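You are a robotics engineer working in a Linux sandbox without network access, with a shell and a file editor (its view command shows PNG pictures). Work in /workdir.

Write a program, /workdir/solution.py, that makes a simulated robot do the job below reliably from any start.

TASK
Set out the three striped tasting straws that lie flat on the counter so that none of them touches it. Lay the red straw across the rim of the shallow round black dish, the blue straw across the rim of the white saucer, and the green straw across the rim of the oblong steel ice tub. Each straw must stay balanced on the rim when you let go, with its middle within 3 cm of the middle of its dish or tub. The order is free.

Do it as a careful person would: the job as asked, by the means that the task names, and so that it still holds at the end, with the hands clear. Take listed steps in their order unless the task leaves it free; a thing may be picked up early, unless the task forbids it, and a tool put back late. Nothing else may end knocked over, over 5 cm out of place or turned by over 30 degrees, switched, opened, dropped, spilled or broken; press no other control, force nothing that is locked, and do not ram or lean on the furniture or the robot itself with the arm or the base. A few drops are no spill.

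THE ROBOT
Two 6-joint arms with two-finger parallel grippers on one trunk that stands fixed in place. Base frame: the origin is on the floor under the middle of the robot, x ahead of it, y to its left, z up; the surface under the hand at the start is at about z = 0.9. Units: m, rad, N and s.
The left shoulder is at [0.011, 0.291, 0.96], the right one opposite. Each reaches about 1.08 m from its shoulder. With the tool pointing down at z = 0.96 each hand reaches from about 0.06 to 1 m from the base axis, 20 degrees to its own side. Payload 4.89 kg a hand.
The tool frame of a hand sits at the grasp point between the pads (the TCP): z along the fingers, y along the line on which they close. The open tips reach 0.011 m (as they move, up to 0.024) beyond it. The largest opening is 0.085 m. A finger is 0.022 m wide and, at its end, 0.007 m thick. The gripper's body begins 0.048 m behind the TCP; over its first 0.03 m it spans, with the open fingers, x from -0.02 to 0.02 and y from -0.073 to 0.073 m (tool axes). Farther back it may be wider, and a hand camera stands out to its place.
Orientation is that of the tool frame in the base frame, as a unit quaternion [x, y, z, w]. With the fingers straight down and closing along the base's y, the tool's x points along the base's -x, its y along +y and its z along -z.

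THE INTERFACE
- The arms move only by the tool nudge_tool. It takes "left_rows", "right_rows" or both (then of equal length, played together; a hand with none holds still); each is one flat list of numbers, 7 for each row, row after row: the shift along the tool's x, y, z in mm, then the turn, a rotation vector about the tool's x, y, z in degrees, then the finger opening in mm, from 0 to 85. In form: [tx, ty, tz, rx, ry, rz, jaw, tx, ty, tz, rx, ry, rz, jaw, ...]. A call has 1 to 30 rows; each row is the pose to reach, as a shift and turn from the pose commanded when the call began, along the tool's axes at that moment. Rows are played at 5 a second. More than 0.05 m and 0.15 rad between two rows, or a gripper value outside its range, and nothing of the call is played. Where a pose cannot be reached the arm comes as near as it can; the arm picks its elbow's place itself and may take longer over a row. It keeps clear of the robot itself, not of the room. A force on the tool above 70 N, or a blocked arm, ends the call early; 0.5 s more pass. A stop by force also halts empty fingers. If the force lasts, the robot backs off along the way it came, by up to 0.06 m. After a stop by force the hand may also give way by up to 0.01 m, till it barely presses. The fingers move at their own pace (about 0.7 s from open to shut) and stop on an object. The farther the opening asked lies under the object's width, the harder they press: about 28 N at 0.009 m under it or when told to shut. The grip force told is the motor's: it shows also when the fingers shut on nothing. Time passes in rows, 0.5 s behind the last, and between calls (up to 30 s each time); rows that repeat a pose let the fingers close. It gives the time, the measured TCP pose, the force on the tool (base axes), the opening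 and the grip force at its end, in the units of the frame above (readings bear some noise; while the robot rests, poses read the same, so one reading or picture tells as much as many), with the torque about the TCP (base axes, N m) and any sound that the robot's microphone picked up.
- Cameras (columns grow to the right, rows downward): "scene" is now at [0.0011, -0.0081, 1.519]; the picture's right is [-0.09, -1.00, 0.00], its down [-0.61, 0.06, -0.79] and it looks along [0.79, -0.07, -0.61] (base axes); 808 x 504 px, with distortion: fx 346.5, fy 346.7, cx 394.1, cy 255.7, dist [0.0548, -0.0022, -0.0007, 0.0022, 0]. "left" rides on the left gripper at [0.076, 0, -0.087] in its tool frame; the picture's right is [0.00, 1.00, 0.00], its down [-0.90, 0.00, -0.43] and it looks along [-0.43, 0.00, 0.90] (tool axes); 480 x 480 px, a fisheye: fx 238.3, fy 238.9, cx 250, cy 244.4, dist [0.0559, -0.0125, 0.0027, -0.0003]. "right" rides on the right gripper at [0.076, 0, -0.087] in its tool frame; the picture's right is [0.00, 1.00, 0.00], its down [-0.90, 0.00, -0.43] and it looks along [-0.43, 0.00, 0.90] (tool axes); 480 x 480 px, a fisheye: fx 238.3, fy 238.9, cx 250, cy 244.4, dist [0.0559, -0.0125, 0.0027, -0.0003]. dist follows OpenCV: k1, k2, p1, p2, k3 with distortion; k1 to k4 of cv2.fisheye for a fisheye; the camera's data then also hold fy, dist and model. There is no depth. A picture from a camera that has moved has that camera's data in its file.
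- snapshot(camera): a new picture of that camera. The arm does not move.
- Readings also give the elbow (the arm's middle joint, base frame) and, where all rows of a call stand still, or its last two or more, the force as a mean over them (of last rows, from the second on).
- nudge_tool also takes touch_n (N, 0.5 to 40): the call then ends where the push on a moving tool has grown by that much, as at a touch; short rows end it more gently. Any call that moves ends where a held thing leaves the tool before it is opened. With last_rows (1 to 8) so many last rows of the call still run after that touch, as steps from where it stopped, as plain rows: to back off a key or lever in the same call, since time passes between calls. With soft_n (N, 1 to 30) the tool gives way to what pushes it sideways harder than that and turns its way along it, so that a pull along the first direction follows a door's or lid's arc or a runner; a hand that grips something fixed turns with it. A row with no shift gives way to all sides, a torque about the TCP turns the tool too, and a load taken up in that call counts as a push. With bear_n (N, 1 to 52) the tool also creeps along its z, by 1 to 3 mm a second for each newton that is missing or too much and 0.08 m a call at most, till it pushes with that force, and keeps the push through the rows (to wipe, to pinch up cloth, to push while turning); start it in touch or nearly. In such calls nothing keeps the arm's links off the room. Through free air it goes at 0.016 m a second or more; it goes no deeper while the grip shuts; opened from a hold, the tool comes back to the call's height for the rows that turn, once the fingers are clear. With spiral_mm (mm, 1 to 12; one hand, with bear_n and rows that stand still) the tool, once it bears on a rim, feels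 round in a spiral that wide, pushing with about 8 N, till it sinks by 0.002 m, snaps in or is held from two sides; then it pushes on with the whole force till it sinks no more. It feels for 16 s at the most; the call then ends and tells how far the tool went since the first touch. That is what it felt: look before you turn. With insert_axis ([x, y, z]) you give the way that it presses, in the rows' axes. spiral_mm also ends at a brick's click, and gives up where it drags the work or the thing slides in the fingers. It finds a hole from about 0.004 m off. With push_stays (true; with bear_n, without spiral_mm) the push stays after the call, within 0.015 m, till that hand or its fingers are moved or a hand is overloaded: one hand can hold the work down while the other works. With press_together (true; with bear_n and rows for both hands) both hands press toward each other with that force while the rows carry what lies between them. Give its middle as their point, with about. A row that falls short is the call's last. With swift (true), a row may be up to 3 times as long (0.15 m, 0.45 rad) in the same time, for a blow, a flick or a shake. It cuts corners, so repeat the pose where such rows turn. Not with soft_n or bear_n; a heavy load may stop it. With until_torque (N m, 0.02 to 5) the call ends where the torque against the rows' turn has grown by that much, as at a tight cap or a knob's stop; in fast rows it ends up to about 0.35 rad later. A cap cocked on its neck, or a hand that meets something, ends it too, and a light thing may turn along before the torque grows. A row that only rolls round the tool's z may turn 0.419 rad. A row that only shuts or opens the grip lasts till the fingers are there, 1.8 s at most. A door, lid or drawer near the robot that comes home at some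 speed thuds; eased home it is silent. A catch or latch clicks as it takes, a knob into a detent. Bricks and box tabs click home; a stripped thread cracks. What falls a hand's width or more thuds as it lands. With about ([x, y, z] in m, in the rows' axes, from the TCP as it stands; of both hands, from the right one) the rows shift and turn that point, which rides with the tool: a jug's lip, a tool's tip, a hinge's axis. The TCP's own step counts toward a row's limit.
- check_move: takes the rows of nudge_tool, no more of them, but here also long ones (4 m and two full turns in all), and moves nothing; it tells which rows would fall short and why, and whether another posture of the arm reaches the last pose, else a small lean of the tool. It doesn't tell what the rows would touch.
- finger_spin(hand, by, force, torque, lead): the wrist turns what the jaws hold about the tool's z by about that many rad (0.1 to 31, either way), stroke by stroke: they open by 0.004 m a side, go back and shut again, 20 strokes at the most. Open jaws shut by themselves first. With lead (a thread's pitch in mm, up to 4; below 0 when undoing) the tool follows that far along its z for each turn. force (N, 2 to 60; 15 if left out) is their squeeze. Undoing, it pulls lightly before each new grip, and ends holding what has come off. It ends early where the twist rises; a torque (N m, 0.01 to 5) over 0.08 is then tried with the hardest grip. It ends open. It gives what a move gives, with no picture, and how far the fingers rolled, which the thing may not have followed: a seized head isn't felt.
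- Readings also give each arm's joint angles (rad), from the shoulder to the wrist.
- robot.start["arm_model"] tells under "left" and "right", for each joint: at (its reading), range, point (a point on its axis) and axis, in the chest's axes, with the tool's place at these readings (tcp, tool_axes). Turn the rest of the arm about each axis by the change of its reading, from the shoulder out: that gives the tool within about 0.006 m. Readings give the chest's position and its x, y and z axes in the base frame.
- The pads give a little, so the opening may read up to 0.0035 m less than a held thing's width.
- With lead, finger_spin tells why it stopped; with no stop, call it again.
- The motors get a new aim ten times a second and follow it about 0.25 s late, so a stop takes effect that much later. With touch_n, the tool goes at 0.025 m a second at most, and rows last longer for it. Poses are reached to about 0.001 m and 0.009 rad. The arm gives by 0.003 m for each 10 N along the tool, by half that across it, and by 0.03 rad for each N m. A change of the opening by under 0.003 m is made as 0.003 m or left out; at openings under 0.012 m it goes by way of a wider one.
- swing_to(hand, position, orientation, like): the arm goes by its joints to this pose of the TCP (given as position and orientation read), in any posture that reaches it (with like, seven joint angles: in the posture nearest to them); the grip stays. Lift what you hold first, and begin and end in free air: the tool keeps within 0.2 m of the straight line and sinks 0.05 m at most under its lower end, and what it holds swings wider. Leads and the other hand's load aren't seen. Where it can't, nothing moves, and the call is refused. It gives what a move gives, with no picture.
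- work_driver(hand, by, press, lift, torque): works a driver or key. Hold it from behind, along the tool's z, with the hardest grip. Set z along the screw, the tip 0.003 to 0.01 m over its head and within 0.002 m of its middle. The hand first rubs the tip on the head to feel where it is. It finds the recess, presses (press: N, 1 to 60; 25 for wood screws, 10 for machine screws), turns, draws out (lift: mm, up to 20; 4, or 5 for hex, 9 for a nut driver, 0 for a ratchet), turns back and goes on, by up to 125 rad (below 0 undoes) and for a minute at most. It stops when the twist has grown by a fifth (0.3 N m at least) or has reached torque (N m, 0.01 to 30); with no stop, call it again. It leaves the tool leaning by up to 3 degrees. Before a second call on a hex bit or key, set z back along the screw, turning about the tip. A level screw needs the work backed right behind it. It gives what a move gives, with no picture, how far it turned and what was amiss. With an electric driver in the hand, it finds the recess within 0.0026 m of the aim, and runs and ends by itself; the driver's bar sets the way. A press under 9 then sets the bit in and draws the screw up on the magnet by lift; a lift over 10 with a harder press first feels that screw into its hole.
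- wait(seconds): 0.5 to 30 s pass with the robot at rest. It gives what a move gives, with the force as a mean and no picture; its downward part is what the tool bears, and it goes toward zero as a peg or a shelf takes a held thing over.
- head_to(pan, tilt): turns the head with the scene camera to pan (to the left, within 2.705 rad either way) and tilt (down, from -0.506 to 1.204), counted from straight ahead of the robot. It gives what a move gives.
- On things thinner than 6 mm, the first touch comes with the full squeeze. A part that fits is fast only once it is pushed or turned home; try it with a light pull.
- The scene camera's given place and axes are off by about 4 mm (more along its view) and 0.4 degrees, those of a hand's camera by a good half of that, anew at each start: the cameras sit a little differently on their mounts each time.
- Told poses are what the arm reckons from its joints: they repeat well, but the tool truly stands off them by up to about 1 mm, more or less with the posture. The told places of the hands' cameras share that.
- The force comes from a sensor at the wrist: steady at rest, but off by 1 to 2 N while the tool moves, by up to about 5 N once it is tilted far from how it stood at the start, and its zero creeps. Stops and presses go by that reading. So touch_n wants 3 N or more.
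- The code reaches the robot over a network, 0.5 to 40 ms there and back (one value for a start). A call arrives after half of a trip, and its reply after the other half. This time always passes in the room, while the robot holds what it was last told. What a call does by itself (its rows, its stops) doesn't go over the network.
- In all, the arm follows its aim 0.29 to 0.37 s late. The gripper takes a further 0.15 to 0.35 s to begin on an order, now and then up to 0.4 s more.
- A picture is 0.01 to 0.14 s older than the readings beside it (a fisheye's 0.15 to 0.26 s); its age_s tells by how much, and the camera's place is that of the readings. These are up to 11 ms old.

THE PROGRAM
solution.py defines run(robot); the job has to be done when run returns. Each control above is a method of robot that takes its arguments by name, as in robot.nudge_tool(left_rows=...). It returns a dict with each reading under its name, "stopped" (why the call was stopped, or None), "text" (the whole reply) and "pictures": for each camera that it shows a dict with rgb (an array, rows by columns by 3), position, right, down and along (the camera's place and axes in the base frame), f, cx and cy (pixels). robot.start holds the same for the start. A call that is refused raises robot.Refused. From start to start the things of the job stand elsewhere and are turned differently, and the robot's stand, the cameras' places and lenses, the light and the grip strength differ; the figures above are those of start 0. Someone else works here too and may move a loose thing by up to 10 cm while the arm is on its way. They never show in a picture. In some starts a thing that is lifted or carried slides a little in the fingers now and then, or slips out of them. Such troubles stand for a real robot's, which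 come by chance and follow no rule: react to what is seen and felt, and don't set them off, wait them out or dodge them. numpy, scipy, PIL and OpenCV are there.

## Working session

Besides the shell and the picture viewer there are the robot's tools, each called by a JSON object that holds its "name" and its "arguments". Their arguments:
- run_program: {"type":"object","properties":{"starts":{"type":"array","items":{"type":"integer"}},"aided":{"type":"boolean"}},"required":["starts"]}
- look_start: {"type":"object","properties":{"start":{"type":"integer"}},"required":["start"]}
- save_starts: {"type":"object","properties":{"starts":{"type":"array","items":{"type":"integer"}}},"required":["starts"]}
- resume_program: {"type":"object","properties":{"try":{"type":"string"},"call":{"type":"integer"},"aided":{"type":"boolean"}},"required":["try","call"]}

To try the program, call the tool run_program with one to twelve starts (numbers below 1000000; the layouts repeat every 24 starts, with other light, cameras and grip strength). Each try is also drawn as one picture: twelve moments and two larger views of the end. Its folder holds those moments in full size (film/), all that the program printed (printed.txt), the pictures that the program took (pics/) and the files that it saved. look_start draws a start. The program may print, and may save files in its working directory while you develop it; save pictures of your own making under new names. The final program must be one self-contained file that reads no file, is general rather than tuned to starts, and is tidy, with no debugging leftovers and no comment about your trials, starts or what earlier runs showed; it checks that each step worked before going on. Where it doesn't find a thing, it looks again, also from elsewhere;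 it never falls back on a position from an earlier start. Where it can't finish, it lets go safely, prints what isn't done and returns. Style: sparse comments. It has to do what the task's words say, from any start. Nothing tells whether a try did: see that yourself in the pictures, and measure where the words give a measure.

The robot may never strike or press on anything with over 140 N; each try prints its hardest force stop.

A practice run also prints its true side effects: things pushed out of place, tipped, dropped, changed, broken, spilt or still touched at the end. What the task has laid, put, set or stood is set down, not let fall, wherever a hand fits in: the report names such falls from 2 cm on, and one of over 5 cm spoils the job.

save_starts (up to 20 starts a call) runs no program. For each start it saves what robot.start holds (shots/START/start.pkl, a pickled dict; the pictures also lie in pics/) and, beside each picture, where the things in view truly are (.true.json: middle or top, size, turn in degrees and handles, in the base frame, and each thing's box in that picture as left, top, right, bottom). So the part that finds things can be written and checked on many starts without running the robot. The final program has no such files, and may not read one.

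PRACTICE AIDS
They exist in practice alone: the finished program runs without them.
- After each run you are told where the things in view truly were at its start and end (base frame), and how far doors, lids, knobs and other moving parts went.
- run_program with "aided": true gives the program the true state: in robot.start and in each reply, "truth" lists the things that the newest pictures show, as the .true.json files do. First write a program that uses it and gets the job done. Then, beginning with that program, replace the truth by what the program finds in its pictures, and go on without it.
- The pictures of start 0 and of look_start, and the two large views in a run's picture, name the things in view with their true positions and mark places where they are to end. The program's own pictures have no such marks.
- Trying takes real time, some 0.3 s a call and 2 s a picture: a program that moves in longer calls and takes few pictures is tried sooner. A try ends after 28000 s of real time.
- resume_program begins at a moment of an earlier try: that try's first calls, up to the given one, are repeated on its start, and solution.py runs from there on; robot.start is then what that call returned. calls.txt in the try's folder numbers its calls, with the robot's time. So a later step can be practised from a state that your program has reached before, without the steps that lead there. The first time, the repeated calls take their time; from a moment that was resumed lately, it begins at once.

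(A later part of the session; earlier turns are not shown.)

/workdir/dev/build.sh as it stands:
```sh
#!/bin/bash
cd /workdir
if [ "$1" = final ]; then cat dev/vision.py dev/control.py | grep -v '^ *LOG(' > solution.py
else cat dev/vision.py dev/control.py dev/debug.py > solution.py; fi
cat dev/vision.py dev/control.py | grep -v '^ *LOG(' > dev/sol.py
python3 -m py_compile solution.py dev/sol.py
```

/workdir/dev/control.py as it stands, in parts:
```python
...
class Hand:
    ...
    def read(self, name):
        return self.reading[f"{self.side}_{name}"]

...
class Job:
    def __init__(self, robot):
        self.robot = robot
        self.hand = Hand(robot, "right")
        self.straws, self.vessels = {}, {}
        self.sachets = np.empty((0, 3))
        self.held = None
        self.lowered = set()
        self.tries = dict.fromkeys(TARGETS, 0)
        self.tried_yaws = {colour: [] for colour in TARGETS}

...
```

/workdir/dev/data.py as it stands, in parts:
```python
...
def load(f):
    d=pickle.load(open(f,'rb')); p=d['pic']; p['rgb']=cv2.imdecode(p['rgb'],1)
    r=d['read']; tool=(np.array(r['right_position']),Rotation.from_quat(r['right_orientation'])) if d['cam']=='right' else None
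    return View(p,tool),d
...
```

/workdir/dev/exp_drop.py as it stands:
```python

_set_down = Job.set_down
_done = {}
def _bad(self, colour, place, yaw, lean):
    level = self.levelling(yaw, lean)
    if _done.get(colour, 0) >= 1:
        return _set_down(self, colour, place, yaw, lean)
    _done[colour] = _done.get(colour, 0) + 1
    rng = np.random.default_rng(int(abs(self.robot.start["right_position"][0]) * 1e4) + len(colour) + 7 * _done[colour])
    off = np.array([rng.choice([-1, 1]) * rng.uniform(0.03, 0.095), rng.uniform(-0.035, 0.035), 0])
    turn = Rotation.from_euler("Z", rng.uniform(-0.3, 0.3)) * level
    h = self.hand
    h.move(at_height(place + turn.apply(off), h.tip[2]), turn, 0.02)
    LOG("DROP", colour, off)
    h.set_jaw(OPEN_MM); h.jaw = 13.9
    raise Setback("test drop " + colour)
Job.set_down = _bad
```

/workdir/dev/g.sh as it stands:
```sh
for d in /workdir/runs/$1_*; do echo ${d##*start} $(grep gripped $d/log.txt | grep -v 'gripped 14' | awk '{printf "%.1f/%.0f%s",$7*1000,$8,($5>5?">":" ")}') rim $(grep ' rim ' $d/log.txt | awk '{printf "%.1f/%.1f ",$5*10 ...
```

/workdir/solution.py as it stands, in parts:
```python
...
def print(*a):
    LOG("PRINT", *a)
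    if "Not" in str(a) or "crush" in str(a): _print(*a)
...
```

{"name": "run_program", "arguments": {"starts": [4,6,11,5,15,17], "aided": true}}

```text
start 4: the program crashed; ended at 54 s after 36 calls; force stops 0; side effects: paper straw was let fall 5 cm into its place; picture: runs/017_start4/film.png
truly, at the start (base frame, m): paper straw middle [0.548, -0.149, 0.903], turned -90.0 degrees; rimming dish middle [0.798, 0.077, 0.913], turned -66.0 degrees; paper straw middle [0.608, -0.09, 0.903], turned -90.0 degrees; saucer middle [0.75, -0.128, 0.91], turned 107.0 degrees; paper straw middle [0.492, 0.104, 0.903], turned -90.0 degrees; ice tub middle [0.591, 0.223, 0.925], turned -60.0 degrees; ice cube middle [0.552, 0.251, 0.917], turned -61.0 degrees; ice cube middle [0.574, 0.213, 0.917], turned -50.0 degrees; ice cube middle [0.587, 0.271, 0.917], turned -52.0 degrees; ice cube middle [0.608, 0.233, 0.917], turned -57.0 degrees; ice cube middle [0.595, 0.175, 0.917], turned -74.0 degrees; ice cube middle [0.63, 0.195, 0.917], turned -73.0 degrees; sugar sachet middle [0.72, 0.265, 0.939]; sweetener sachet middle [0.728, 0.265, 0.94]; sugar sachet middle [0.719, 0.312, 0.936]; sugar sachet middle [0.727, 0.312, 0.936]
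truly, at the end (base frame, m): paper straw middle [0.841, 0.001, 0.925], turned -75.0 degrees; rimming dish middle [0.798, 0.077, 0.913], turned -66.0 degrees; paper straw middle [0.608, -0.09, 0.903], turned -90.0 degrees; saucer middle [0.75, -0.128, 0.91], turned 107.0 degrees; paper straw middle [0.492, 0.104, 0.903], turned -90.0 degrees; ice tub middle [0.591, 0.223, 0.925], turned -60.0 degrees; sugar sachet middle [0.871, 0.265, 0.967]; sugar sachet middle [0.802, 0.265, 0.951]; sweetener sachet middle [0.793, 0.265, 0.949]; sweetener sachet middle [0.728, 0.265, 0.94]; ice cube middle [0.63, 0.195, 0.917], turned -73.0 degrees; sugar sachet middle [0.72, 0.265, 0.939]; top counter drawer middle [0.647, -0.031, 0.761], slid to 0.0 (shut 0.0, open 0.4); ice cube middle [0.595, 0.175, 0.917], turned -74.0 degrees; sweetener sachet middle [0.868, 0.312, 0.963]; sugar sachet middle [0.877, 0.312, 0.965]
truly, parts that move: kitchen scale tare button slides from 0 (shut) to 2 (open) mm: -0 at the start, -0 to -0 on the way, -0 at the end; top counter drawer slides from 0 (shut) to 400 (open) mm: 0 at the start, 0 to 0 on the way, 0 at the end
54 c36 SETBACK test drop red
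Traceback (most recent call last):
  File "solution.py", line 789, in set_out
    self.set_down(colour, self.vessels[kind].middle, yaw, lean)
    ~~~~~~~~~~~~~^^^^^^^^^^^^^^^^^^^^^^^^^^^^^^^^^^^^^^^^^^^^^^
  File "solution.py", line 898, in _bad
    raise Setback("test drop " + colour)
<run_path>.Setback: test drop red

During handling of the above exception, another exception occurred:

Traceback (most recent call last):
  File "solution.py", line 882, in run
    _run(_Spy(robot))
    ~~~~^^^^^^^^^^^^^
  File "solution.py", line 820, in run
    Job(robot).run()
    ~~~~~~~~~~~~~~^^
  File "solution.py", line 809, in run
    done = [colour for colour in order if self.set_out(colour)]
                                          ~~~~~~~~~~~~^^^^^^^^
  File "solution.py", line 793, in set_out
    self.troubles[colour] = str(setback)
    ^^^^^^^^^^^^^
AttributeError: 'Job' object has no attribute 'troubles'

start 6: the program crashed; ended at 51 s after 32 calls; force stops 0; side effects: paper straw was let fall 4 cm into its place; picture: runs/017_start6/film.png
truly, at the start (base frame, m): paper straw middle [0.498, -0.128, 0.903], turned -90.0 degrees; rimming dish middle [0.851, -0.009, 0.913], turned -88.0 degrees; paper straw middle [0.577, -0.131, 0.903], turned -90.0 degrees; saucer middle [0.808, -0.319, 0.91], turned -69.0 degrees; paper straw middle [0.631, -0.118, 0.903], turned -90.0 degrees; ice tub middle [0.58, 0.108, 0.925], turned 71.0 degrees; sponge middle [0.61, -0.5, 0.916]; ice cube middle [0.561, 0.114, 0.917], turned 75.0 degrees; ice cube middle [0.547, 0.073, 0.917], turned 80.0 degrees; ice cube middle [0.575, 0.156, 0.917], turned 59.0 degrees; ice cube middle [0.599, 0.102, 0.917], turned 82.0 degrees; ice cube middle [0.585, 0.06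, 0.917], turned 72.0 degrees; kitchen scale tare button middle [0.764, -0.615, 0.919], slid to -0.0 (shut 0.0, open 0.002); ice cube middle [0.613, 0.143, 0.917], turned 58.0 degrees; coaster middle [0.6, -0.68, 0.909], turned -70.0 degrees; coaster middle [0.6, -0.68, 0.903], turned -90.0 degrees
truly, at the end (base frame, m): paper straw middle [0.829, -0.02, 0.929], turned -90.0 degrees; rimming dish middle [0.851, -0.009, 0.913], turned -88.0 degrees; paper straw middle [0.577, -0.131, 0.903], turned -90.0 degrees; saucer middle [0.808, -0.319, 0.91], turned -69.0 degrees; paper straw middle [0.631, -0.118, 0.903], turned -90.0 degrees; ice tub middle [0.58, 0.108, 0.925], turned 71.0 degrees; sugar sachet middle [0.871, 0.165, 0.967]; sugar sachet middle [0.802, 0.165, 0.951]; sweetener sachet middle [0.793, 0.165, 0.949]; sweetener sachet middle [0.728, 0.165, 0.94]; sweetener sachet middle [0.868, 0.212, 0.963]; sugar sachet middle [0.72, 0.165, 0.939]; sugar sachet middle [0.877, 0.212, 0.965]; sugar sachet middle [0.803, 0.212, 0.953]; sugar sachet middle [0.796, 0.212, 0.953]; sachet caddy middle [0.79, 0.212, 0.945], turned -90.0 degrees
truly, parts that move: kitchen scale tare button slides from 0 (shut) to 2 (open) mm: -0 at the start, -0 to -0 on the way, -0 at the end; top counter drawer slides from 0 (shut) to 400 (open) mm: 0 at the start, 0 to 0 on the way, 0 at the end
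51 c32 SETBACK the straw slipped out of the fingers
Traceback (most recent call last):
  File "solution.py", line 788, in set_out
    yaw, lean = self.carry(colour)
                ~~~~~~~~~~^^^^^^^^
  File "solution.py", line 717, in carry
    hand.move(at_height(vessel.middle - turn.apply(self.held.middle), hand.tip[2]), turn, 0.02)
    ~~~~~~~~~^^^^^^^^^^^^^^^^^^^^^^^^^^^^^^^^^^^^^^^^^^^^^^^^^^^^^^^^^^^^^^^^^^^^^^^^^^^^^^^^^^
  File "solution.py", line 475, in move
    stopped = self.play(np.outer(np.minimum(np.arange(1, count + 3) / count, 1)[:30], row))
  File "solution.py", line 436, in play
    raise Setback("the straw slipped out of the fingers")
<run_path>.Setback: the straw slipped out of the fingers

During handling of the above exception, another exception occurred:

Traceback (most recent call last):
  File "solution.py", line 882, in run
    _run(_Spy(robot))
    ~~~~^^^^^^^^^^^^^
  File "solution.py", line 820, in run
    Job(robot).run()
    ~~~~~~~~~~~~~~^^
  File "solution.py", line 809, in run
    done = [colour for colour in order if self.set_out(colour)]
                                          ~~~~~~~~~~~~^^^^^^^^
  File "solution.py", line 793, in set_out
    self.troubles[colour] = str(setback)
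    ^^^^^^^^^^^^^
AttributeError: 'Job' object has no attribute 'troubles'

start 11: the program crashed; ended at 57 s after 40 calls; force stops 0; side effects: glass of straws straw9 was dropped, not set down; paper straw was let fall 7 cm into its place; picture: runs/017_start11/film.png
truly, at the start (base frame, m): paper straw middle [0.484, -0.117, 0.903], turned -90.0 degrees; rimming dish middle [0.831, 0.069, 0.913], turned -163.0 degrees; paper straw middle [0.512, -0.132, 0.903], turned -90.0 degrees; saucer middle [0.757, -0.261, 0.91], turned 134.0 degrees; paper straw middle [0.592, -0.268, 0.903], turned -90.0 degrees; ice tub middle [0.523, 0.143, 0.925], turned 153.0 degrees; sponge middle [0.61, -0.45, 0.916]; ice cube middle [0.475, 0.145, 0.917], turned 141.0 degrees; ice cube middle [0.514, 0.125, 0.917], turned 156.0 degrees; ice cube middle [0.493, 0.181, 0.917], turned 139.0 degrees; ice cube middle [0.532, 0.161, 0.917], turned 163.0 degrees; ice cube middle [0.553, 0.105, 0.917], turned 161.0 degrees; ice cube middle [0.571, 0.141, 0.917], turned 153.0 degrees; kitchen scale tare button middle [0.764, -0.565, 0.919], slid to -0.0 (shut 0.0, open 0.002); coaster middle [0.6, -0.63, 0.909], turned -70.0 degrees; coaster middle [0.6, -0.63, 0.903], turned -90.0 degrees
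truly, at the end (base frame, m): paper straw middle [0.746, 0.027, 0.903], turned -82.0 degrees; rimming dish middle [0.831, 0.069, 0.913], turned -163.0 degrees; paper straw middle [0.512, -0.132, 0.903], turned -90.0 degrees; saucer middle [0.757, -0.261, 0.91], turned 134.0 degrees; paper straw middle [0.592, -0.268, 0.903], turned -90.0 degrees; ice tub middle [0.523, 0.143, 0.925], turned 153.0 degrees; sugar sachet middle [0.802, 0.215, 0.951]; sweetener sachet middle [0.793, 0.215, 0.949]; sugar sachet middle [0.871, 0.215, 0.967]; sweetener sachet middle [0.728, 0.215, 0.94]; sugar sachet middle [0.72, 0.215, 0.939]; sugar sachet middle [0.796, 0.262, 0.953]; sugar sachet middle [0.803, 0.262, 0.953]; sachet caddy middle [0.79, 0.262, 0.945], turned -90.0 degrees; sweetener sachet middle [0.868, 0.262, 0.963]; sugar sachet middle [0.727, 0.262, 0.936]
truly, parts that move: kitchen scale tare button slides from 0 (shut) to 2 (open) mm: -0 at the start, -0 to -0 on the way, -0 at the end; top counter drawer slides from 0 (shut) to 400 (open) mm: 0 at the start, 0 to 0 on the way, 0 at the end
56 c40 SETBACK the straw slipped out of the fingers
Traceback (most recent call last):
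  File "solution.py", line 788, in set_out
    yaw, lean = self.carry(colour)
                ~~~~~~~~~~^^^^^^^^
  File "solution.py", line 717, in carry
    hand.move(at_height(vessel.middle - turn.apply(self.held.middle), hand.tip[2]), turn, 0.02)
    ~~~~~~~~~^^^^^^^^^^^^^^^^^^^^^^^^^^^^^^^^^^^^^^^^^^^^^^^^^^^^^^^^^^^^^^^^^^^^^^^^^^^^^^^^^^
  File "solution.py", line 475, in move
    stopped = self.play(np.outer(np.minimum(np.arange(1, count + 3) / count, 1)[:30], row))
  File "solution.py", line 436, in play
    raise Setback("the straw slipped out of the fingers")
<run_path>.Setback: the straw slipped out of the fingers

During handling of the above exception, another exception occurred:

Traceback (most recent call last):
  File "solution.py", line 882, in run
    _run(_Spy(robot))
    ~~~~^^^^^^^^^^^^^
  File "solution.py", line 820, in run
    Job(robot).run()
    ~~~~~~~~~~~~~~^^
  File "solution.py", line 809, in run
    done = [colour for colour in order if self.set_out(colour)]
                                          ~~~~~~~~~~~~^^^^^^^^
  File "solution.py", line 793, in set_out
    self.troubles[colour] = str(setback)
    ^^^^^^^^^^^^^
AttributeError: 'Job' object has no attribute 'troubles'

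start 5: the program crashed; ended at 58 s after 40 calls; force stops 0; side effects: glass of straws straw9 is still touched; picture: runs/017_start5/film.png
truly, at the start (base frame, m): paper straw middle [0.62, -0.066, 0.903], turned -90.0 degrees; rimming dish middle [0.868, -0.062, 0.913], turned -79.0 degrees; paper straw middle [0.498, -0.121, 0.903], turned -90.0 degrees; saucer middle [0.866, -0.266, 0.91], turned -149.0 degrees; paper straw middle [0.648, -0.302, 0.903], turned -90.0 degrees; ice tub middle [0.515, 0.163, 0.925], turned 101.0 degrees; ice cube middle [0.535, 0.167, 0.917], turned 112.0 degrees; ice cube middle [0.543, 0.124, 0.917], turned 101.0 degrees; ice cube middle [0.495, 0.159, 0.917], turned 105.0 degrees; ice cube middle [0.504, 0.116, 0.917], turned 109.0 degrees; ice cube middle [0.526, 0.21, 0.917], turned 87.0 degrees; ice cube middle [0.487, 0.202, 0.917], turned 89.0 degrees; sugar sachet middle [0.72, 0.165, 0.939]; sweetener sachet middle [0.728, 0.165, 0.94]; sugar sachet middle [0.719, 0.212, 0.936]; sugar sachet middle [0.728, 0.212, 0.936]
truly, at the end (base frame, m): paper straw middle [0.892, -0.029, 0.969], turned -96.0 degrees; rimming dish middle [0.868, -0.062, 0.913], turned -79.0 degrees; paper straw middle [0.498, -0.121, 0.903], turned -90.0 degrees; saucer middle [0.866, -0.266, 0.91], turned -149.0 degrees; paper straw middle [0.648, -0.302, 0.903], turned -90.0 degrees; ice tub middle [0.515, 0.163, 0.925], turned 101.0 degrees; sugar sachet middle [0.871, 0.165, 0.967]; sugar sachet middle [0.802, 0.165, 0.951]; sweetener sachet middle [0.793, 0.165, 0.949]; sugar sachet middle [0.877, 0.212, 0.965]; sweetener sachet middle [0.868, 0.212, 0.963]; sweetener sachet middle [0.728, 0.165, 0.94];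 sugar sachet middle [0.803, 0.212, 0.953]; sugar sachet middle [0.796, 0.212, 0.953]; sachet caddy middle [0.79, 0.212, 0.945], turned -90.0 degrees; sugar sachet middle [0.72, 0.165, 0.939]
truly, parts that move: kitchen scale tare button slides from 0 (shut) to 2 (open) mm: -0 at the start, -0 to -0 on the way, -0 at the end; top counter drawer slides from 0 (shut) to 400 (open) mm: 0 at the start, 0 to 0 on the way, 0 at the end
58 c40 SETBACK the right hand did not get there (out of reach)
Traceback (most recent call last):
  File "solution.py", line 789, in set_out
    self.set_down(colour, self.vessels[kind].middle, yaw, lean)
    ~~~~~~~~~~~~~^^^^^^^^^^^^^^^^^^^^^^^^^^^^^^^^^^^^^^^^^^^^^^
  File "solution.py", line 895, in _bad
    h.move(at_height(place + turn.apply(off), h.tip[2]), turn, 0.02)
    ~~~~~~^^^^^^^^^^^^^^^^^^^^^^^^^^^^^^^^^^^^^^^^^^^^^^^^^^^^^^^^^^
  File "solution.py", line 480, in move
    raise Setback(f"the {self.side} hand did not get there ({stopped or 'out of reach'})")
<run_path>.Setback: the right hand did not get there (out of reach)

During handling of the above exception, another exception occurred:

Traceback (most recent call last):
  File "solution.py", line 882, in run
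    _run(_Spy(robot))
    ~~~~^^^^^^^^^^^^^
  File "solution.py", line 820, in run
    Job(robot).run()
    ~~~~~~~~~~~~~~^^
  File "solution.py", line 809, in run
    done = [colour for colour in order if self.set_out(colour)]
                                          ~~~~~~~~~~~~^^^^^^^^
  File "solution.py", line 793, in set_out
    self.troubles[colour] = str(setback)
    ^^^^^^^^^^^^^
AttributeError: 'Job' object has no attribute 'troubles'

start 15: the program crashed; ended at 53 s after 31 calls; force stops 0; side effects: glass of straws straw8 was dropped, not set down; paper straw was let fall 5 cm into its place; picture: runs/017_start15/film.png
truly, at the start (base frame, m): paper straw middle [0.633, 0.009, 0.903], turned -90.0 degrees; rimming dish middle [0.831, 0.038, 0.913], turned -176.0 degrees; paper straw middle [0.687, -0.139, 0.903], turned -90.0 degrees; saucer middle [0.862, -0.182, 0.91], turned 28.0 degrees; paper straw middle [0.663, -0.219, 0.903], turned -90.0 degrees; ice tub middle [0.588, 0.198, 0.925], turned -4.0 degrees; ice cube middle [0.543, 0.181, 0.917], turned -4.0 degrees; ice cube middle [0.546, 0.221, 0.917], turned 4.0 degrees; ice cube middle [0.587, 0.178, 0.917], turned 6.0 degrees; ice cube middle [0.589, 0.218, 0.917], turned -1.0 degrees; ice cube middle [0.63, 0.175, 0.917], turned -18.0 degrees; ice cube middle [0.633, 0.215, 0.917], turned -16.0 degrees; sugar sachet middle [0.77, 0.215, 0.939]; sweetener sachet middle [0.778, 0.215, 0.94]; sugar sachet middle [0.769, 0.262, 0.936]; receipt middle [0.712, 0.323, 0.901], its own corners [[0.696, 0.354, 0.9], [0.688, 0.297, 0.9], [0.728, 0.292, 0.9], [0.736, 0.348, 0.9]], 100% lying open
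truly, at the end (base frame, m): paper straw middle [0.633, 0.009, 0.903], turned -90.0 degrees; rimming dish middle [0.831, 0.038, 0.913], turned -176.0 degrees; paper straw middle [0.9, -0.259, 0.92], turned -83.0 degrees; saucer middle [0.862, -0.182, 0.91], turned 28.0 degrees; paper straw middle [0.663, -0.219, 0.903], turned -90.0 degrees; ice tub middle [0.588, 0.198, 0.925], turned -4.0 degrees; kitchen scale middle [0.9, -0.51, 0.909], turned -90.0 degrees; sponge middle [0.66, -0.45, 0.916]; kitchen scale tare button middle [0.814, -0.565, 0.919], slid to -0.0 (shut 0.0, open 0.002); top counter drawer middle [0.697, -0.081, 0.761], slid to 0.0 (shut 0.0, open 0.4); stemless glass middle [0.616, 0.82, 0.959], turned -43.0 degrees; stemless glass middle [0.688, 0.737, 0.959], turned -168.0 degrees; stemless glass middle [0.693, 0.651, 0.959], turned 67.0 degrees; stemless glass middle [0.69, 0.56, 0.959], turned -58.0 degrees; stemless glass middle [0.7, 0.831, 0.959], turned 4.0 degrees
truly, parts that move: top counter drawer slides from 0 (shut) to 400 (open) mm: 0 at the start, 0 to 0 on the way, 0 at the end; kitchen scale tare button slides from 0 (shut) to 2 (open) mm: -0 at the start, -0 to -0 on the way, -0 at the end
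53 c31 SETBACK test drop blue
Traceback (most recent call last):
  File "solution.py", line 789, in set_out
    self.set_down(colour, self.vessels[kind].middle, yaw, lean)
    ~~~~~~~~~~~~~^^^^^^^^^^^^^^^^^^^^^^^^^^^^^^^^^^^^^^^^^^^^^^
  File "solution.py", line 898, in _bad
    raise Setback("test drop " + colour)
<run_path>.Setback: test drop blue

During handling of the above exception, another exception occurred:

Traceback (most recent call last):
  File "solution.py", line 882, in run
    _run(_Spy(robot))
    ~~~~^^^^^^^^^^^^^
  File "solution.py", line 820, in run
    Job(robot).run()
    ~~~~~~~~~~~~~~^^
  File "solution.py", line 809, in run
    done = [colour for colour in order if self.set_out(colour)]
                                          ~~~~~~~~~~~~^^^^^^^^
  File "solution.py", line 793, in set_out
    self.troubles[colour] = str(setback)
    ^^^^^^^^^^^^^
AttributeError: 'Job' object has no attribute 'troubles'

start 17: the program crashed; ended at 51 s after 28 calls; force stops 0; side effects: paper straw was let fall 5 cm into its place; picture: runs/017_start17/film.png
truly, at the start (base frame, m): paper straw middle [0.52, -0.06, 0.903], turned -90.0 degrees; rimming dish middle [0.833, 0.05, 0.913], turned -97.0 degrees; paper straw middle [0.484, -0.035, 0.903], turned -90.0 degrees; saucer middle [0.85, -0.243, 0.91], turned 163.0 degrees; paper straw middle [0.588, -0.023, 0.903], turned -90.0 degrees; ice tub middle [0.542, 0.235, 0.925], turned 156.0 degrees; ice cube middle [0.494, 0.235, 0.917], turned 144.0 degrees; ice cube middle [0.534, 0.217, 0.917], turned 159.0 degrees; sponge middle [0.61, -0.45, 0.916]; ice cube middle [0.51, 0.271, 0.917], turned 142.0 degrees; ice cube middle [0.574, 0.199, 0.917], turned 164.0 degrees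; ice cube middle [0.55, 0.253, 0.917], turned 166.0 degrees; ice cube middle [0.59, 0.235, 0.917], turned 156.0 degrees; sugar sachet middle [0.72, 0.215, 0.939]; sweetener sachet middle [0.728, 0.215, 0.94]; sugar sachet middle [0.719, 0.262, 0.936]
truly, at the end (base frame, m): paper straw middle [0.52, -0.06, 0.903], turned -90.0 degrees; rimming dish middle [0.833, 0.05, 0.913], turned -97.0 degrees; paper straw middle [0.847, -0.31, 0.922], turned -104.0 degrees; saucer middle [0.85, -0.243, 0.91], turned 163.0 degrees; paper straw middle [0.588, -0.023, 0.903], turned -90.0 degrees; ice tub middle [0.542, 0.235, 0.925], turned 156.0 degrees; kitchen scale middle [0.85, -0.51, 0.909], turned -90.0 degrees; kitchen scale tare button middle [0.764, -0.565, 0.919], slid to -0.0 (shut 0.0, open 0.002); sponge middle [0.61, -0.45, 0.916]; stemless glass middle [0.566, 0.82, 0.959], turned -43.0 degrees; stemless glass middle [0.638, 0.737, 0.959], turned -168.0 degrees; stemless glass middle [0.643, 0.651, 0.959], turned 67.0 degrees; top counter drawer middle [0.647, -0.081, 0.761], slid to 0.0 (shut 0.0, open 0.4); stemless glass middle [0.64, 0.56, 0.959], turned -58.0 degrees; stemless glass middle [0.65, 0.832, 0.959], turned 4.0 degrees; coaster middle [0.6, -0.63, 0.909], turned -70.0 degrees
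truly, parts that move: top counter drawer slides from 0 (shut) to 400 (open) mm: 0 at the start, 0 to 0 on the way, 0 at the end; kitchen scale tare button slides from 0 (shut) to 2 (open) mm: -0 at the start, -0 to -0 on the way, -0 at the end
51 c28 SETBACK test drop blue
Traceback (most recent call last):
  File "solution.py", line 789, in set_out
    self.set_down(colour, self.vessels[kind].middle, yaw, lean)
    ~~~~~~~~~~~~~^^^^^^^^^^^^^^^^^^^^^^^^^^^^^^^^^^^^^^^^^^^^^^
  File "solution.py", line 898, in _bad
    raise Setback("test drop " + colour)
<run_path>.Setback: test drop blue

During handling of the above exception, another exception occurred:

Traceback (most recent call last):
  File "solution.py", line 882, in run
    _run(_Spy(robot))
    ~~~~^^^^^^^^^^^^^
  File "solution.py", line 820, in run
    Job(robot).run()
    ~~~~~~~~~~~~~~^^
  File "solution.py", line 809, in run
    done = [colour for colour in order if self.set_out(colour)]
                                          ~~~~~~~~~~~~^^^^^^^^
  File "solution.py", line 793, in set_out
    self.troubles[colour] = str(setback)
    ^^^^^^^^^^^^^
AttributeError: 'Job' object has no attribute 'troubles'
```

```bash
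cd /workdir && sed -i 's/^        self.lowered = set()/        self.lowered, self.troubles = set(), {}/' dev/control.py && cat > dev/lint.py <<'E'
import ast,sys,builtins
t=ast.parse(open('/workdir/dev/sol.py').read())
defined=set(dir(builtins))
for n in ast.walk(t):
    if isinstance(n,(ast.FunctionDef,ast.ClassDef)): defined.add(n.name)
    if isinstance(n,ast.Name) and isinstance(n.ctx,ast.Store): defined.add(n.id)
    if isinstance(n,ast.arg): defined.add(n.arg)
    if isinstance(n,ast.alias): defined.add(n.asname or n.name)
used={n.id for n in ast.walk(t) if isinstance(n,ast.Name) and isinstance(n.ctx,ast.Load)}
attrs={n.attr for n in ast.walk(t) if isinstance(n,ast.Attribute) and isinstance(n.ctx,ast.Load)}
if used-defined: print('undefined',used-defined)
un=defined-set(dir(builtins))-used-attrs-{'__init__','_'}
if un: print('unused',un)
for c in [n for n in t.body if isinstance(n,ast.ClassDef)]:
    have={n.name for n in c.body if isinstance(n,ast.FunctionDef)}|{n.target.id for n in c.body if isinstance(n,ast.AnnAssign)}
    A=[n for n in ast.walk(c) if isinstance(n,ast.Attribute) and isinstance(n.value,ast.Name) and n.value.id=='self']
    have|={n.attr for n in A if isinstance(n.ctx,ast.Store)}
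    if {n.attr for n in A}-have: print(c.name,'unset',{n.attr for n in A}-have)
E
echo 'python3 dev/lint.py' >> dev/build.sh; dev/build.sh && cat dev/exp_drop.py >> solution.py
```

```text
undefined {'setback'}
```

{"name": "run_program", "arguments": {"starts": [4,6,11,15,17], "aided": true}}

```text
start 4: the program ran to its end; ended at 309 s after 285 calls; force stops 0; side effects: none; picture: runs/018_start4/film.png
truly, at the start (base frame, m): paper straw middle [0.548, -0.149, 0.903], turned -90.0 degrees; rimming dish middle [0.798, 0.077, 0.913], turned -66.0 degrees; paper straw middle [0.608, -0.09, 0.903], turned -90.0 degrees; saucer middle [0.75, -0.128, 0.91], turned 107.0 degrees; paper straw middle [0.492, 0.104, 0.903], turned -90.0 degrees; ice tub middle [0.591, 0.223, 0.925], turned -60.0 degrees; ice cube middle [0.552, 0.251, 0.917], turned -61.0 degrees; ice cube middle [0.574, 0.213, 0.917], turned -50.0 degrees; ice cube middle [0.587, 0.271, 0.917], turned -52.0 degrees; ice cube middle [0.608, 0.233, 0.917], turned -57.0 degrees; ice cube middle [0.595, 0.175, 0.917], turned -74.0 degrees; ice cube middle [0.63, 0.195, 0.917], turned -73.0 degrees; sugar sachet middle [0.72, 0.265, 0.939]; sweetener sachet middle [0.728, 0.265, 0.94]; sugar sachet middle [0.719, 0.312, 0.936]; sugar sachet middle [0.727, 0.312, 0.936]
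truly, at the end (base frame, m): paper straw middle [0.801, 0.078, 0.929], turned -110.0 degrees; rimming dish middle [0.798, 0.077, 0.913], turned -66.0 degrees; paper straw middle [0.749, -0.13, 0.923], turned -110.0 degrees; saucer middle [0.75, -0.128, 0.91], turned 107.0 degrees; paper straw middle [0.592, 0.222, 0.953], turned -75.0 degrees; ice tub middle [0.591, 0.223, 0.925], turned -60.0 degrees; sponge middle [0.61, -0.4, 0.916]; coaster middle [0.6, -0.58, 0.909], turned -70.0 degrees; coaster middle [0.6, -0.58, 0.903], turned -90.0 degrees; stemless glass middle [0.566, 0.87, 0.959], turned -43.0 degrees; stemless glass middle [0.642, 0.702, 0.959], turned 67.0 degrees; stemless glass middle [0.64, 0.61, 0.959], turned -58.0 degrees; highball glass middle [0.61, -0.72, 0.983], turned 161.0 degrees; stemless glass middle [0.638, 0.787, 0.959], turned -168.0 degrees; stemless glass middle [0.645, 0.524, 0.959], turned 177.0 degrees; kitchen scale tare button middle [0.764, -0.515, 0.919], slid to -0.0 (shut 0.0, open 0.002)
truly, parts that move: kitchen scale tare button slides from 0 (shut) to 2 (open) mm: -0 at the start, -0 to -0 on the way, -0 at the end; top counter drawer slides from 0 (shut) to 400 (open) mm: 0 at the start, 0 to 0 on the way, 0 at the end
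54 c36 SETBACK test drop red
144 c122 SETBACK test drop blue
237 c198 SETBACK test drop green

start 6: the program ran to its end; ended at 367 s after 325 calls; force stops 0; side effects: none; picture: runs/018_start6/film.png
truly, at the start (base frame, m): paper straw middle [0.498, -0.128, 0.903], turned -90.0 degrees; rimming dish middle [0.851, -0.009, 0.913], turned -88.0 degrees; paper straw middle [0.577, -0.131, 0.903], turned -90.0 degrees; saucer middle [0.808, -0.319, 0.91], turned -69.0 degrees; paper straw middle [0.631, -0.118, 0.903], turned -90.0 degrees; ice tub middle [0.58, 0.108, 0.925], turned 71.0 degrees; sponge middle [0.61, -0.5, 0.916]; ice cube middle [0.561, 0.114, 0.917], turned 75.0 degrees; ice cube middle [0.547, 0.073, 0.917], turned 80.0 degrees; ice cube middle [0.575, 0.156, 0.917], turned 59.0 degrees; ice cube middle [0.599, 0.102, 0.917], turned 82.0 degrees; ice cube middle [0.585, 0.06, 0.917], turned 72.0 degrees; kitchen scale tare button middle [0.764, -0.615, 0.919], slid to -0.0 (shut 0.0, open 0.002); ice cube middle [0.613, 0.143, 0.917], turned 58.0 degrees; coaster middle [0.6, -0.68, 0.909], turned -70.0 degrees; coaster middle [0.6, -0.68, 0.903], turned -90.0 degrees
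truly, at the end (base frame, m): paper straw middle [0.855, -0.005, 0.929], turned -110.0 degrees; rimming dish middle [0.851, -0.009, 0.913], turned -88.0 degrees; paper straw middle [0.813, -0.322, 0.923], turned -110.0 degrees; saucer middle [0.808, -0.319, 0.91], turned -69.0 degrees; paper straw middle [0.58, 0.107, 0.953], turned -50.0 degrees; ice tub middle [0.58, 0.108, 0.925], turned 72.0 degrees; sponge middle [0.61, -0.5, 0.916]; stemless glass middle [0.566, 0.77, 0.959], turned -43.0 degrees; stemless glass middle [0.638, 0.687, 0.959], turned -168.0 degrees; coaster middle [0.6, -0.68, 0.909], turned -70.0 degrees; coaster middle [0.6, -0.68, 0.903], turned -90.0 degrees; stemless glass middle [0.642, 0.602, 0.959], turned 67.0 degrees; stemless glass middle [0.65, 0.782, 0.959], turned 4.0 degrees; stemless glass middle [0.64, 0.51, 0.959], turned -58.0 degrees; wine glass middle [0.666, 0.866, 1.015], turned 145.0 degrees; stemless glass middle [0.722, 0.693, 0.959], turned -121.0 degrees
truly, parts that move: kitchen scale tare button slides from 0 (shut) to 2 (open) mm: -0 at the start, -0 to -0 on the way, -0 at the end; top counter drawer slides from 0 (shut) to 400 (open) mm: 0 at the start, 0 to 0 on the way, 0 at the end
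51 c32 SETBACK the straw slipped out of the fingers
86 c68 SETBACK test drop red
182 c158 SETBACK test drop blue
284 c234 SETBACK test drop green

start 11: the program ran to its end; ended at 412 s after 368 calls; force stops 0; side effects: none; picture: runs/018_start11/film.png
truly, at the start (base frame, m): paper straw middle [0.484, -0.117, 0.903], turned -90.0 degrees; rimming dish middle [0.831, 0.069, 0.913], turned -163.0 degrees; paper straw middle [0.512, -0.132, 0.903], turned -90.0 degrees; saucer middle [0.757, -0.261, 0.91], turned 134.0 degrees; paper straw middle [0.592, -0.268, 0.903], turned -90.0 degrees; ice tub middle [0.523, 0.143, 0.925], turned 153.0 degrees; sponge middle [0.61, -0.45, 0.916]; ice cube middle [0.475, 0.145, 0.917], turned 141.0 degrees; ice cube middle [0.514, 0.125, 0.917], turned 156.0 degrees; ice cube middle [0.493, 0.181, 0.917], turned 139.0 degrees; ice cube middle [0.532, 0.161, 0.917], turned 163.0 degrees; ice cube middle [0.553, 0.105, 0.917], turned 161.0 degrees; ice cube middle [0.571, 0.141, 0.917], turned 153.0 degrees; kitchen scale tare button middle [0.764, -0.565, 0.919], slid to -0.0 (shut 0.0, open 0.002); coaster middle [0.6, -0.63, 0.909], turned -70.0 degrees; coaster middle [0.6, -0.63, 0.903], turned -90.0 degrees
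truly, at the end (base frame, m): paper straw middle [0.832, 0.065, 0.929], turned -110.0 degrees; rimming dish middle [0.831, 0.069, 0.913], turned -163.0 degrees; paper straw middle [0.755, -0.262, 0.923], turned -110.0 degrees; saucer middle [0.757, -0.261, 0.91], turned 134.0 degrees; paper straw middle [0.526, 0.149, 0.953], turned -110.0 degrees; ice tub middle [0.523, 0.143, 0.925], turned 153.0 degrees; sponge middle [0.61, -0.45, 0.916]; stemless glass middle [0.566, 0.82, 0.959], turned -43.0 degrees; coaster middle [0.6, -0.63, 0.909], turned -70.0 degrees; coaster middle [0.6, -0.63, 0.903], turned -90.0 degrees; stemless glass middle [0.638, 0.737, 0.959], turned -168.0 degrees; stemless glass middle [0.642, 0.652, 0.959], turned 67.0 degrees; stemless glass middle [0.64, 0.56, 0.959], turned -58.0 degrees; stemless glass middle [0.65, 0.832, 0.959], turned 4.0 degrees; highball glass middle [0.61, -0.77, 0.983], turned 161.0 degrees; stemless glass middle [0.645, 0.474, 0.959], turned 177.0 degrees
truly, parts that move: kitchen scale tare button slides from 0 (shut) to 2 (open) mm: -0 at the start, -0 to -0 on the way, -0 at the end; top counter drawer slides from 0 (shut) to 400 (open) mm: 0 at the start, 0 to 0 on the way, 0 at the end
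55 c38 SETBACK the straw slipped out of the fingers
93 c79 SETBACK test drop red
180 c168 SETBACK test drop blue
266 c233 SETBACK the straw slipped out of the fingers
304 c263 SETBACK test drop green
338 c293 SETBACK the straw slipped out of the fingers

start 15: the program ran to its end; ended at 328 s after 312 calls; force stops 0; side effects: none; picture: runs/018_start15/film.png
truly, at the start (base frame, m): paper straw middle [0.633, 0.009, 0.903], turned -90.0 degrees; rimming dish middle [0.831, 0.038, 0.913], turned -176.0 degrees; paper straw middle [0.687, -0.139, 0.903], turned -90.0 degrees; saucer middle [0.862, -0.182, 0.91], turned 28.0 degrees; paper straw middle [0.663, -0.219, 0.903], turned -90.0 degrees; ice tub middle [0.588, 0.198, 0.925], turned -4.0 degrees; ice cube middle [0.543, 0.181, 0.917], turned -4.0 degrees; ice cube middle [0.546, 0.221, 0.917], turned 4.0 degrees; ice cube middle [0.587, 0.178, 0.917], turned 6.0 degrees; ice cube middle [0.589, 0.218, 0.917], turned -1.0 degrees; ice cube middle [0.63, 0.175, 0.917], turned -18.0 degrees; ice cube middle [0.633, 0.215, 0.917], turned -16.0 degrees; sugar sachet middle [0.77, 0.215, 0.939]; sweetener sachet middle [0.778, 0.215, 0.94]; sugar sachet middle [0.769, 0.262, 0.936]; receipt middle [0.712, 0.323, 0.901], its own corners [[0.696, 0.354, 0.9], [0.688, 0.297, 0.9], [0.728, 0.292, 0.9], [0.736, 0.348, 0.9]], 100% lying open
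truly, at the end (base frame, m): paper straw middle [0.836, 0.039, 0.929], turned -110.0 degrees; rimming dish middle [0.831, 0.038, 0.913], turned -176.0 degrees; paper straw middle [0.864, -0.181, 0.923], turned -110.0 degrees; saucer middle [0.862, -0.182, 0.91], turned 28.0 degrees; paper straw middle [0.59, 0.196, 0.953], turned -110.0 degrees; ice tub middle [0.588, 0.198, 0.925], turned -4.0 degrees; sponge middle [0.66, -0.45, 0.916]; coaster middle [0.65, -0.63, 0.909], turned -70.0 degrees; coaster middle [0.65, -0.63, 0.903], turned -90.0 degrees; stemless glass middle [0.616, 0.82, 0.959], turned -43.0 degrees; stemless glass middle [0.688, 0.737, 0.959], turned -168.0 degrees; stemless glass middle [0.693, 0.651, 0.959], turned 67.0 degrees; stemless glass middle [0.69, 0.56, 0.959], turned -58.0 degrees; highball glass middle [0.66, -0.77, 0.983], turned 161.0 degrees; stemless glass middle [0.7, 0.831, 0.959], turned 4.0 degrees
truly, parts that move: top counter drawer slides from 0 (shut) to 400 (open) mm: 0 at the start, 0 to 0 on the way, 0 at the end; kitchen scale tare button slides from 0 (shut) to 2 (open) mm: -0 at the start, -0 to -0 on the way, -0 at the end
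54 c31 SETBACK test drop blue
143 c109 SETBACK test drop red
244 c204 SETBACK test drop green

start 17: the program ran to its end; ended at 330 s after 299 calls; force stops 0; side effects: none; picture: runs/018_start17/film.png
truly, at the start (base frame, m): paper straw middle [0.52, -0.06, 0.903], turned -90.0 degrees; rimming dish middle [0.833, 0.05, 0.913], turned -97.0 degrees; paper straw middle [0.484, -0.035, 0.903], turned -90.0 degrees; saucer middle [0.85, -0.243, 0.91], turned 163.0 degrees; paper straw middle [0.588, -0.023, 0.903], turned -90.0 degrees; ice tub middle [0.542, 0.235, 0.925], turned 156.0 degrees; ice cube middle [0.494, 0.235, 0.917], turned 144.0 degrees; ice cube middle [0.534, 0.217, 0.917], turned 159.0 degrees; sponge middle [0.61, -0.45, 0.916]; ice cube middle [0.51, 0.271, 0.917], turned 142.0 degrees; ice cube middle [0.574, 0.199, 0.917], turned 164.0 degrees; ice cube middle [0.55, 0.253, 0.917], turned 166.0 degrees; ice cube middle [0.59, 0.235, 0.917], turned 156.0 degrees; sugar sachet middle [0.72, 0.215, 0.939]; sweetener sachet middle [0.728, 0.215, 0.94]; sugar sachet middle [0.719, 0.262, 0.936]
truly, at the end (base frame, m): paper straw middle [0.836, 0.047, 0.929], turned -70.0 degrees; rimming dish middle [0.833, 0.05, 0.913], turned -97.0 degrees; paper straw middle [0.849, -0.244, 0.923], turned -110.0 degrees; saucer middle [0.85, -0.243, 0.91], turned 163.0 degrees; paper straw middle [0.544, 0.239, 0.953], turned -110.0 degrees; ice tub middle [0.542, 0.235, 0.925], turned 156.0 degrees; sponge middle [0.61, -0.45, 0.916]; stemless glass middle [0.566, 0.82, 0.959], turned -43.0 degrees; coaster middle [0.6, -0.63, 0.909], turned -70.0 degrees; coaster middle [0.6, -0.63, 0.903], turned -90.0 degrees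; stemless glass middle [0.638, 0.737, 0.959], turned -168.0 degrees; stemless glass middle [0.643, 0.651, 0.959], turned 67.0 degrees; stemless glass middle [0.64, 0.56, 0.959], turned -58.0 degrees; stemless glass middle [0.65, 0.832, 0.959], turned 4.0 degrees; highball glass middle [0.61, -0.77, 0.983], turned 161.0 degrees; stemless glass middle [0.645, 0.473, 0.959], turned 177.0 degrees
truly, parts that move: top counter drawer slides from 0 (shut) to 400 (open) mm: 0 at the start, 0 to 0 on the way, 0 at the end; kitchen scale tare button slides from 0 (shut) to 2 (open) mm: -0 at the start, -0 to -0 on the way, -0 at the end
51 c28 SETBACK test drop blue
140 c104 SETBACK test drop red
189 c156 SETBACK the red straw keeps shifting in the fingers
255 c216 SETBACK test drop green
```

```bash
cd /workdir && sed -i "s/defined=set(dir(builtins))/defined=set(dir(builtins))|{'setback'}/" dev/lint.py; bash dev/g.sh 018; awk '/DROP red/{f=1} f' runs/018_start17/log.txt | grep -v 'gripped 14' | cut -c1-170 | head -32
```

```text
11 6.5/0>5.7/2>6.1/0>5.3/3 6.1/0>6.5/0>5.7/2>5.7/4 6.1/0>6.1/0>5.7/3 6.1/0>6.1/0>5.3/3 6.1/0>6.1/0>5.3/3 6.1/0>6.1/0>5.3/3 5.7/0>5.7/0>5.7/4 6.1/0>5.7/0>5.3/4 5.7/0>6.1/0>5.3/3 rim 0.5/2.6 -0.3/1.5 0.3/1.6
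15 5.9/2>5.9/0>5.2/7 5.9/0>5.9/0>5.2/7 5.9/1>5.9/0>5.2/7 5.9/0>5.9/0>5.2/7 5.9/0>5.9/0>5.2/7 5.9/0>5.9/0>5.6/7 rim 0.0/3.4 0.5/1.9 -0.4/2.0
17 6.4/0>5.3/4>5.9/0>5.9/0>5.3/6 5.9/0>5.9/0>5.3/5 5.9/0>5.9/0>5.3/6 5.9/0>5.9/0>5.3/5 5.9/0>5.9/0>5.3/6 rim -0.2/1.5 0.7/3.8 -0.1/2.8
4 5.9/0>6.4/0>5.3/4>5.9/0>5.9/0>5.6/6 5.9/0>5.9/0>5.3/6 5.9/0>5.9/0>5.3/6 5.9/0>5.9/0>5.3/6 5.9/0>5.9/0>5.6/5 rim 0.8/3.6 -0.2/2.9 -0.3/2.9
6 5.9/3>5.9/0>5.2/7 5.9/0>5.9/0>5.2/7 5.9/0>5.9/0>5.6/7 5.9/0>5.9/0>5.2/7 5.9/0>5.9/0>5.2/7 5.9/1>5.9/0>5.2/7 5.9/0>5.9/0>5.6/6 rim 0.2/2.6 -0.3/2.6 -0.4/3.3
138 c103 p16 DROP red [-0.0444  0.0285  0.    ]
140 c104 p16 SETBACK test drop red
146 c114 p17 vessel dish V[0.834 0.048 y0 s0.88 e(1 -2)]
147 c121 p18 locate red S[0.811 0.093 0.9230 y85.8 p10.7 s1.00 e(1 -0 -2)]
151 c125 p19 hover red S[0.810 0.094 0.9255 y85.3 p10.5 s1.00 e(-0 1 1)] False [ 0.     -0.0016 -0.0046]
151 c125 p19 grip [-0.002  -0.0245 -0.0046]
156 c127 p19 touch False [0.8074 0.0688 0.916 ] 0.2000 [0.8076 0.0692 0.921 ]
158 c128 p19 gripped 5.5000 0.3000 0.0059 0.0000
162 c130 p19 gripped 5.5000 0.1000 0.0059 0.1000
166 c132 p19 gripped 4.5000 0.2000 0.0053 6.3000
172 c140 p20 INHAND [-25.2  -0.2  20.1] (0.9760 0.9850) -110.0000 35
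172 c140 p20 held S[0.835 0.047 0.9775 y-111.7 p5.2 s0.36 e(1 -0 -3)] [-25.1869  -0.0193  -0.8565] [ 0.9947  0.0055 -0.1029] 0.0053 5.7000
172 c140 p20 over dish V[0.834 0.046 y0 s0.75 e(1 -4)] [-110.   14.]
175 c143 p21 INHAND [-25.7   0.3  20.4] (0.9230 0.9490) -108.0000 35
175 c143 p21 held S[0.834 0.049 0.9357 y-108.6 p-6.3 s1.00 e(1 1 -0)] [-27.2116  -0.2761  -3.4703] [0.9999 0.0092 0.0123] 0.0053 5.9000
180 c147 p22 INHAND [-25.8  -0.1  20.2] (0.9280 0.9400) -110.0000 34
180 c147 p22 held S[0.833 0.047 0.9318 y-111.7 p4.8 s0.36 e(0 -0 -2)] [-25.4921   0.1083  -2.0134] [ 0.997   0.005  -0.0768] 0.0053 6.0000
184 c151 p23 INHAND [-25.9  -0.4  20.3] (0.9230 0.9460) -109.0000 35
184 c151 p23 held S[0.834 0.049 0.9353 y-109.2 p-4.4 s0.91 e(0 1 0)] [-26.4478  -0.4433  -4.5183] [ 1.      0.0071 -0.0006] 0.0053 5.8000
188 c155 p24 INHAND [-25.3  -0.5  20.7] (0.9280 0.9360) -110.0000 35
188 c155 p24 held S[0.834 0.047 0.9289 y-111.6 p5.2 s0.36 e(-0 -0 -3)] [-24.9387   0.1747  -0.7348] [ 0.9951  0.004  -0.0987] 0.0053 5.4000
189 c156 p24 SETBACK the red straw keeps shifting in the fingers
194 c163 p25 INHAND [-25.3  -0.9  20.3] (0.9700 0.9950) -70.0000 30
194 c163 p25 held S[0.833 0.049 0.9830 y-70.1 p-5.2 s0.91 e(-1 1 0)] [-26.4716   0.0778  -4.2987] [ 0.9999  0.0099 -0.0026] 0.0053 5.3000
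194 c163 p25 over dish V[0.836 0.048 y0 s0.77 e(3 -2)] [-70.   8.]
198 c166 p26 INHAND [-25.3  -0.3  20. ] (0.9280 0.9370) -70.0000 29
198 c166 p26 held S[0.834 0.048 0.9333 y-70.6 p-0.1 s0.91 e(-1 1 0)] [-26.1671   0.1645  -4.8235] [ 0.9999  0.0108 -0.0041] 0.0053 5.8000
205 c171 p26 rim 0.0007 3.8000
213 c181 p27 vessel dish V[0.834 0.050 y0 s0.84 e(1 0)]
214 c187 p28 locate red S[0.835 0.047 0.9277 y109.6 p-0.2 s1.00 e(-1 -0 -1)]
214 c187 p28 DONE red
217 c191 p29 vessel tub V[0.542 0.234 y156 s0.80 e(0 -1)]
```

```bash
cd /workdir && python3 - <<'E'
import cv2,numpy as np,pickle
ims=[cv2.imdecode(pickle.load(open(f'runs/018_start17/s0{n}.pkl','rb'))['pic']['rgb'],1)[...,::-1] for n in (20,21,22)]
cv2.imwrite('dev/t.png',np.hstack(ims))
E
```

```text
(no output)
```

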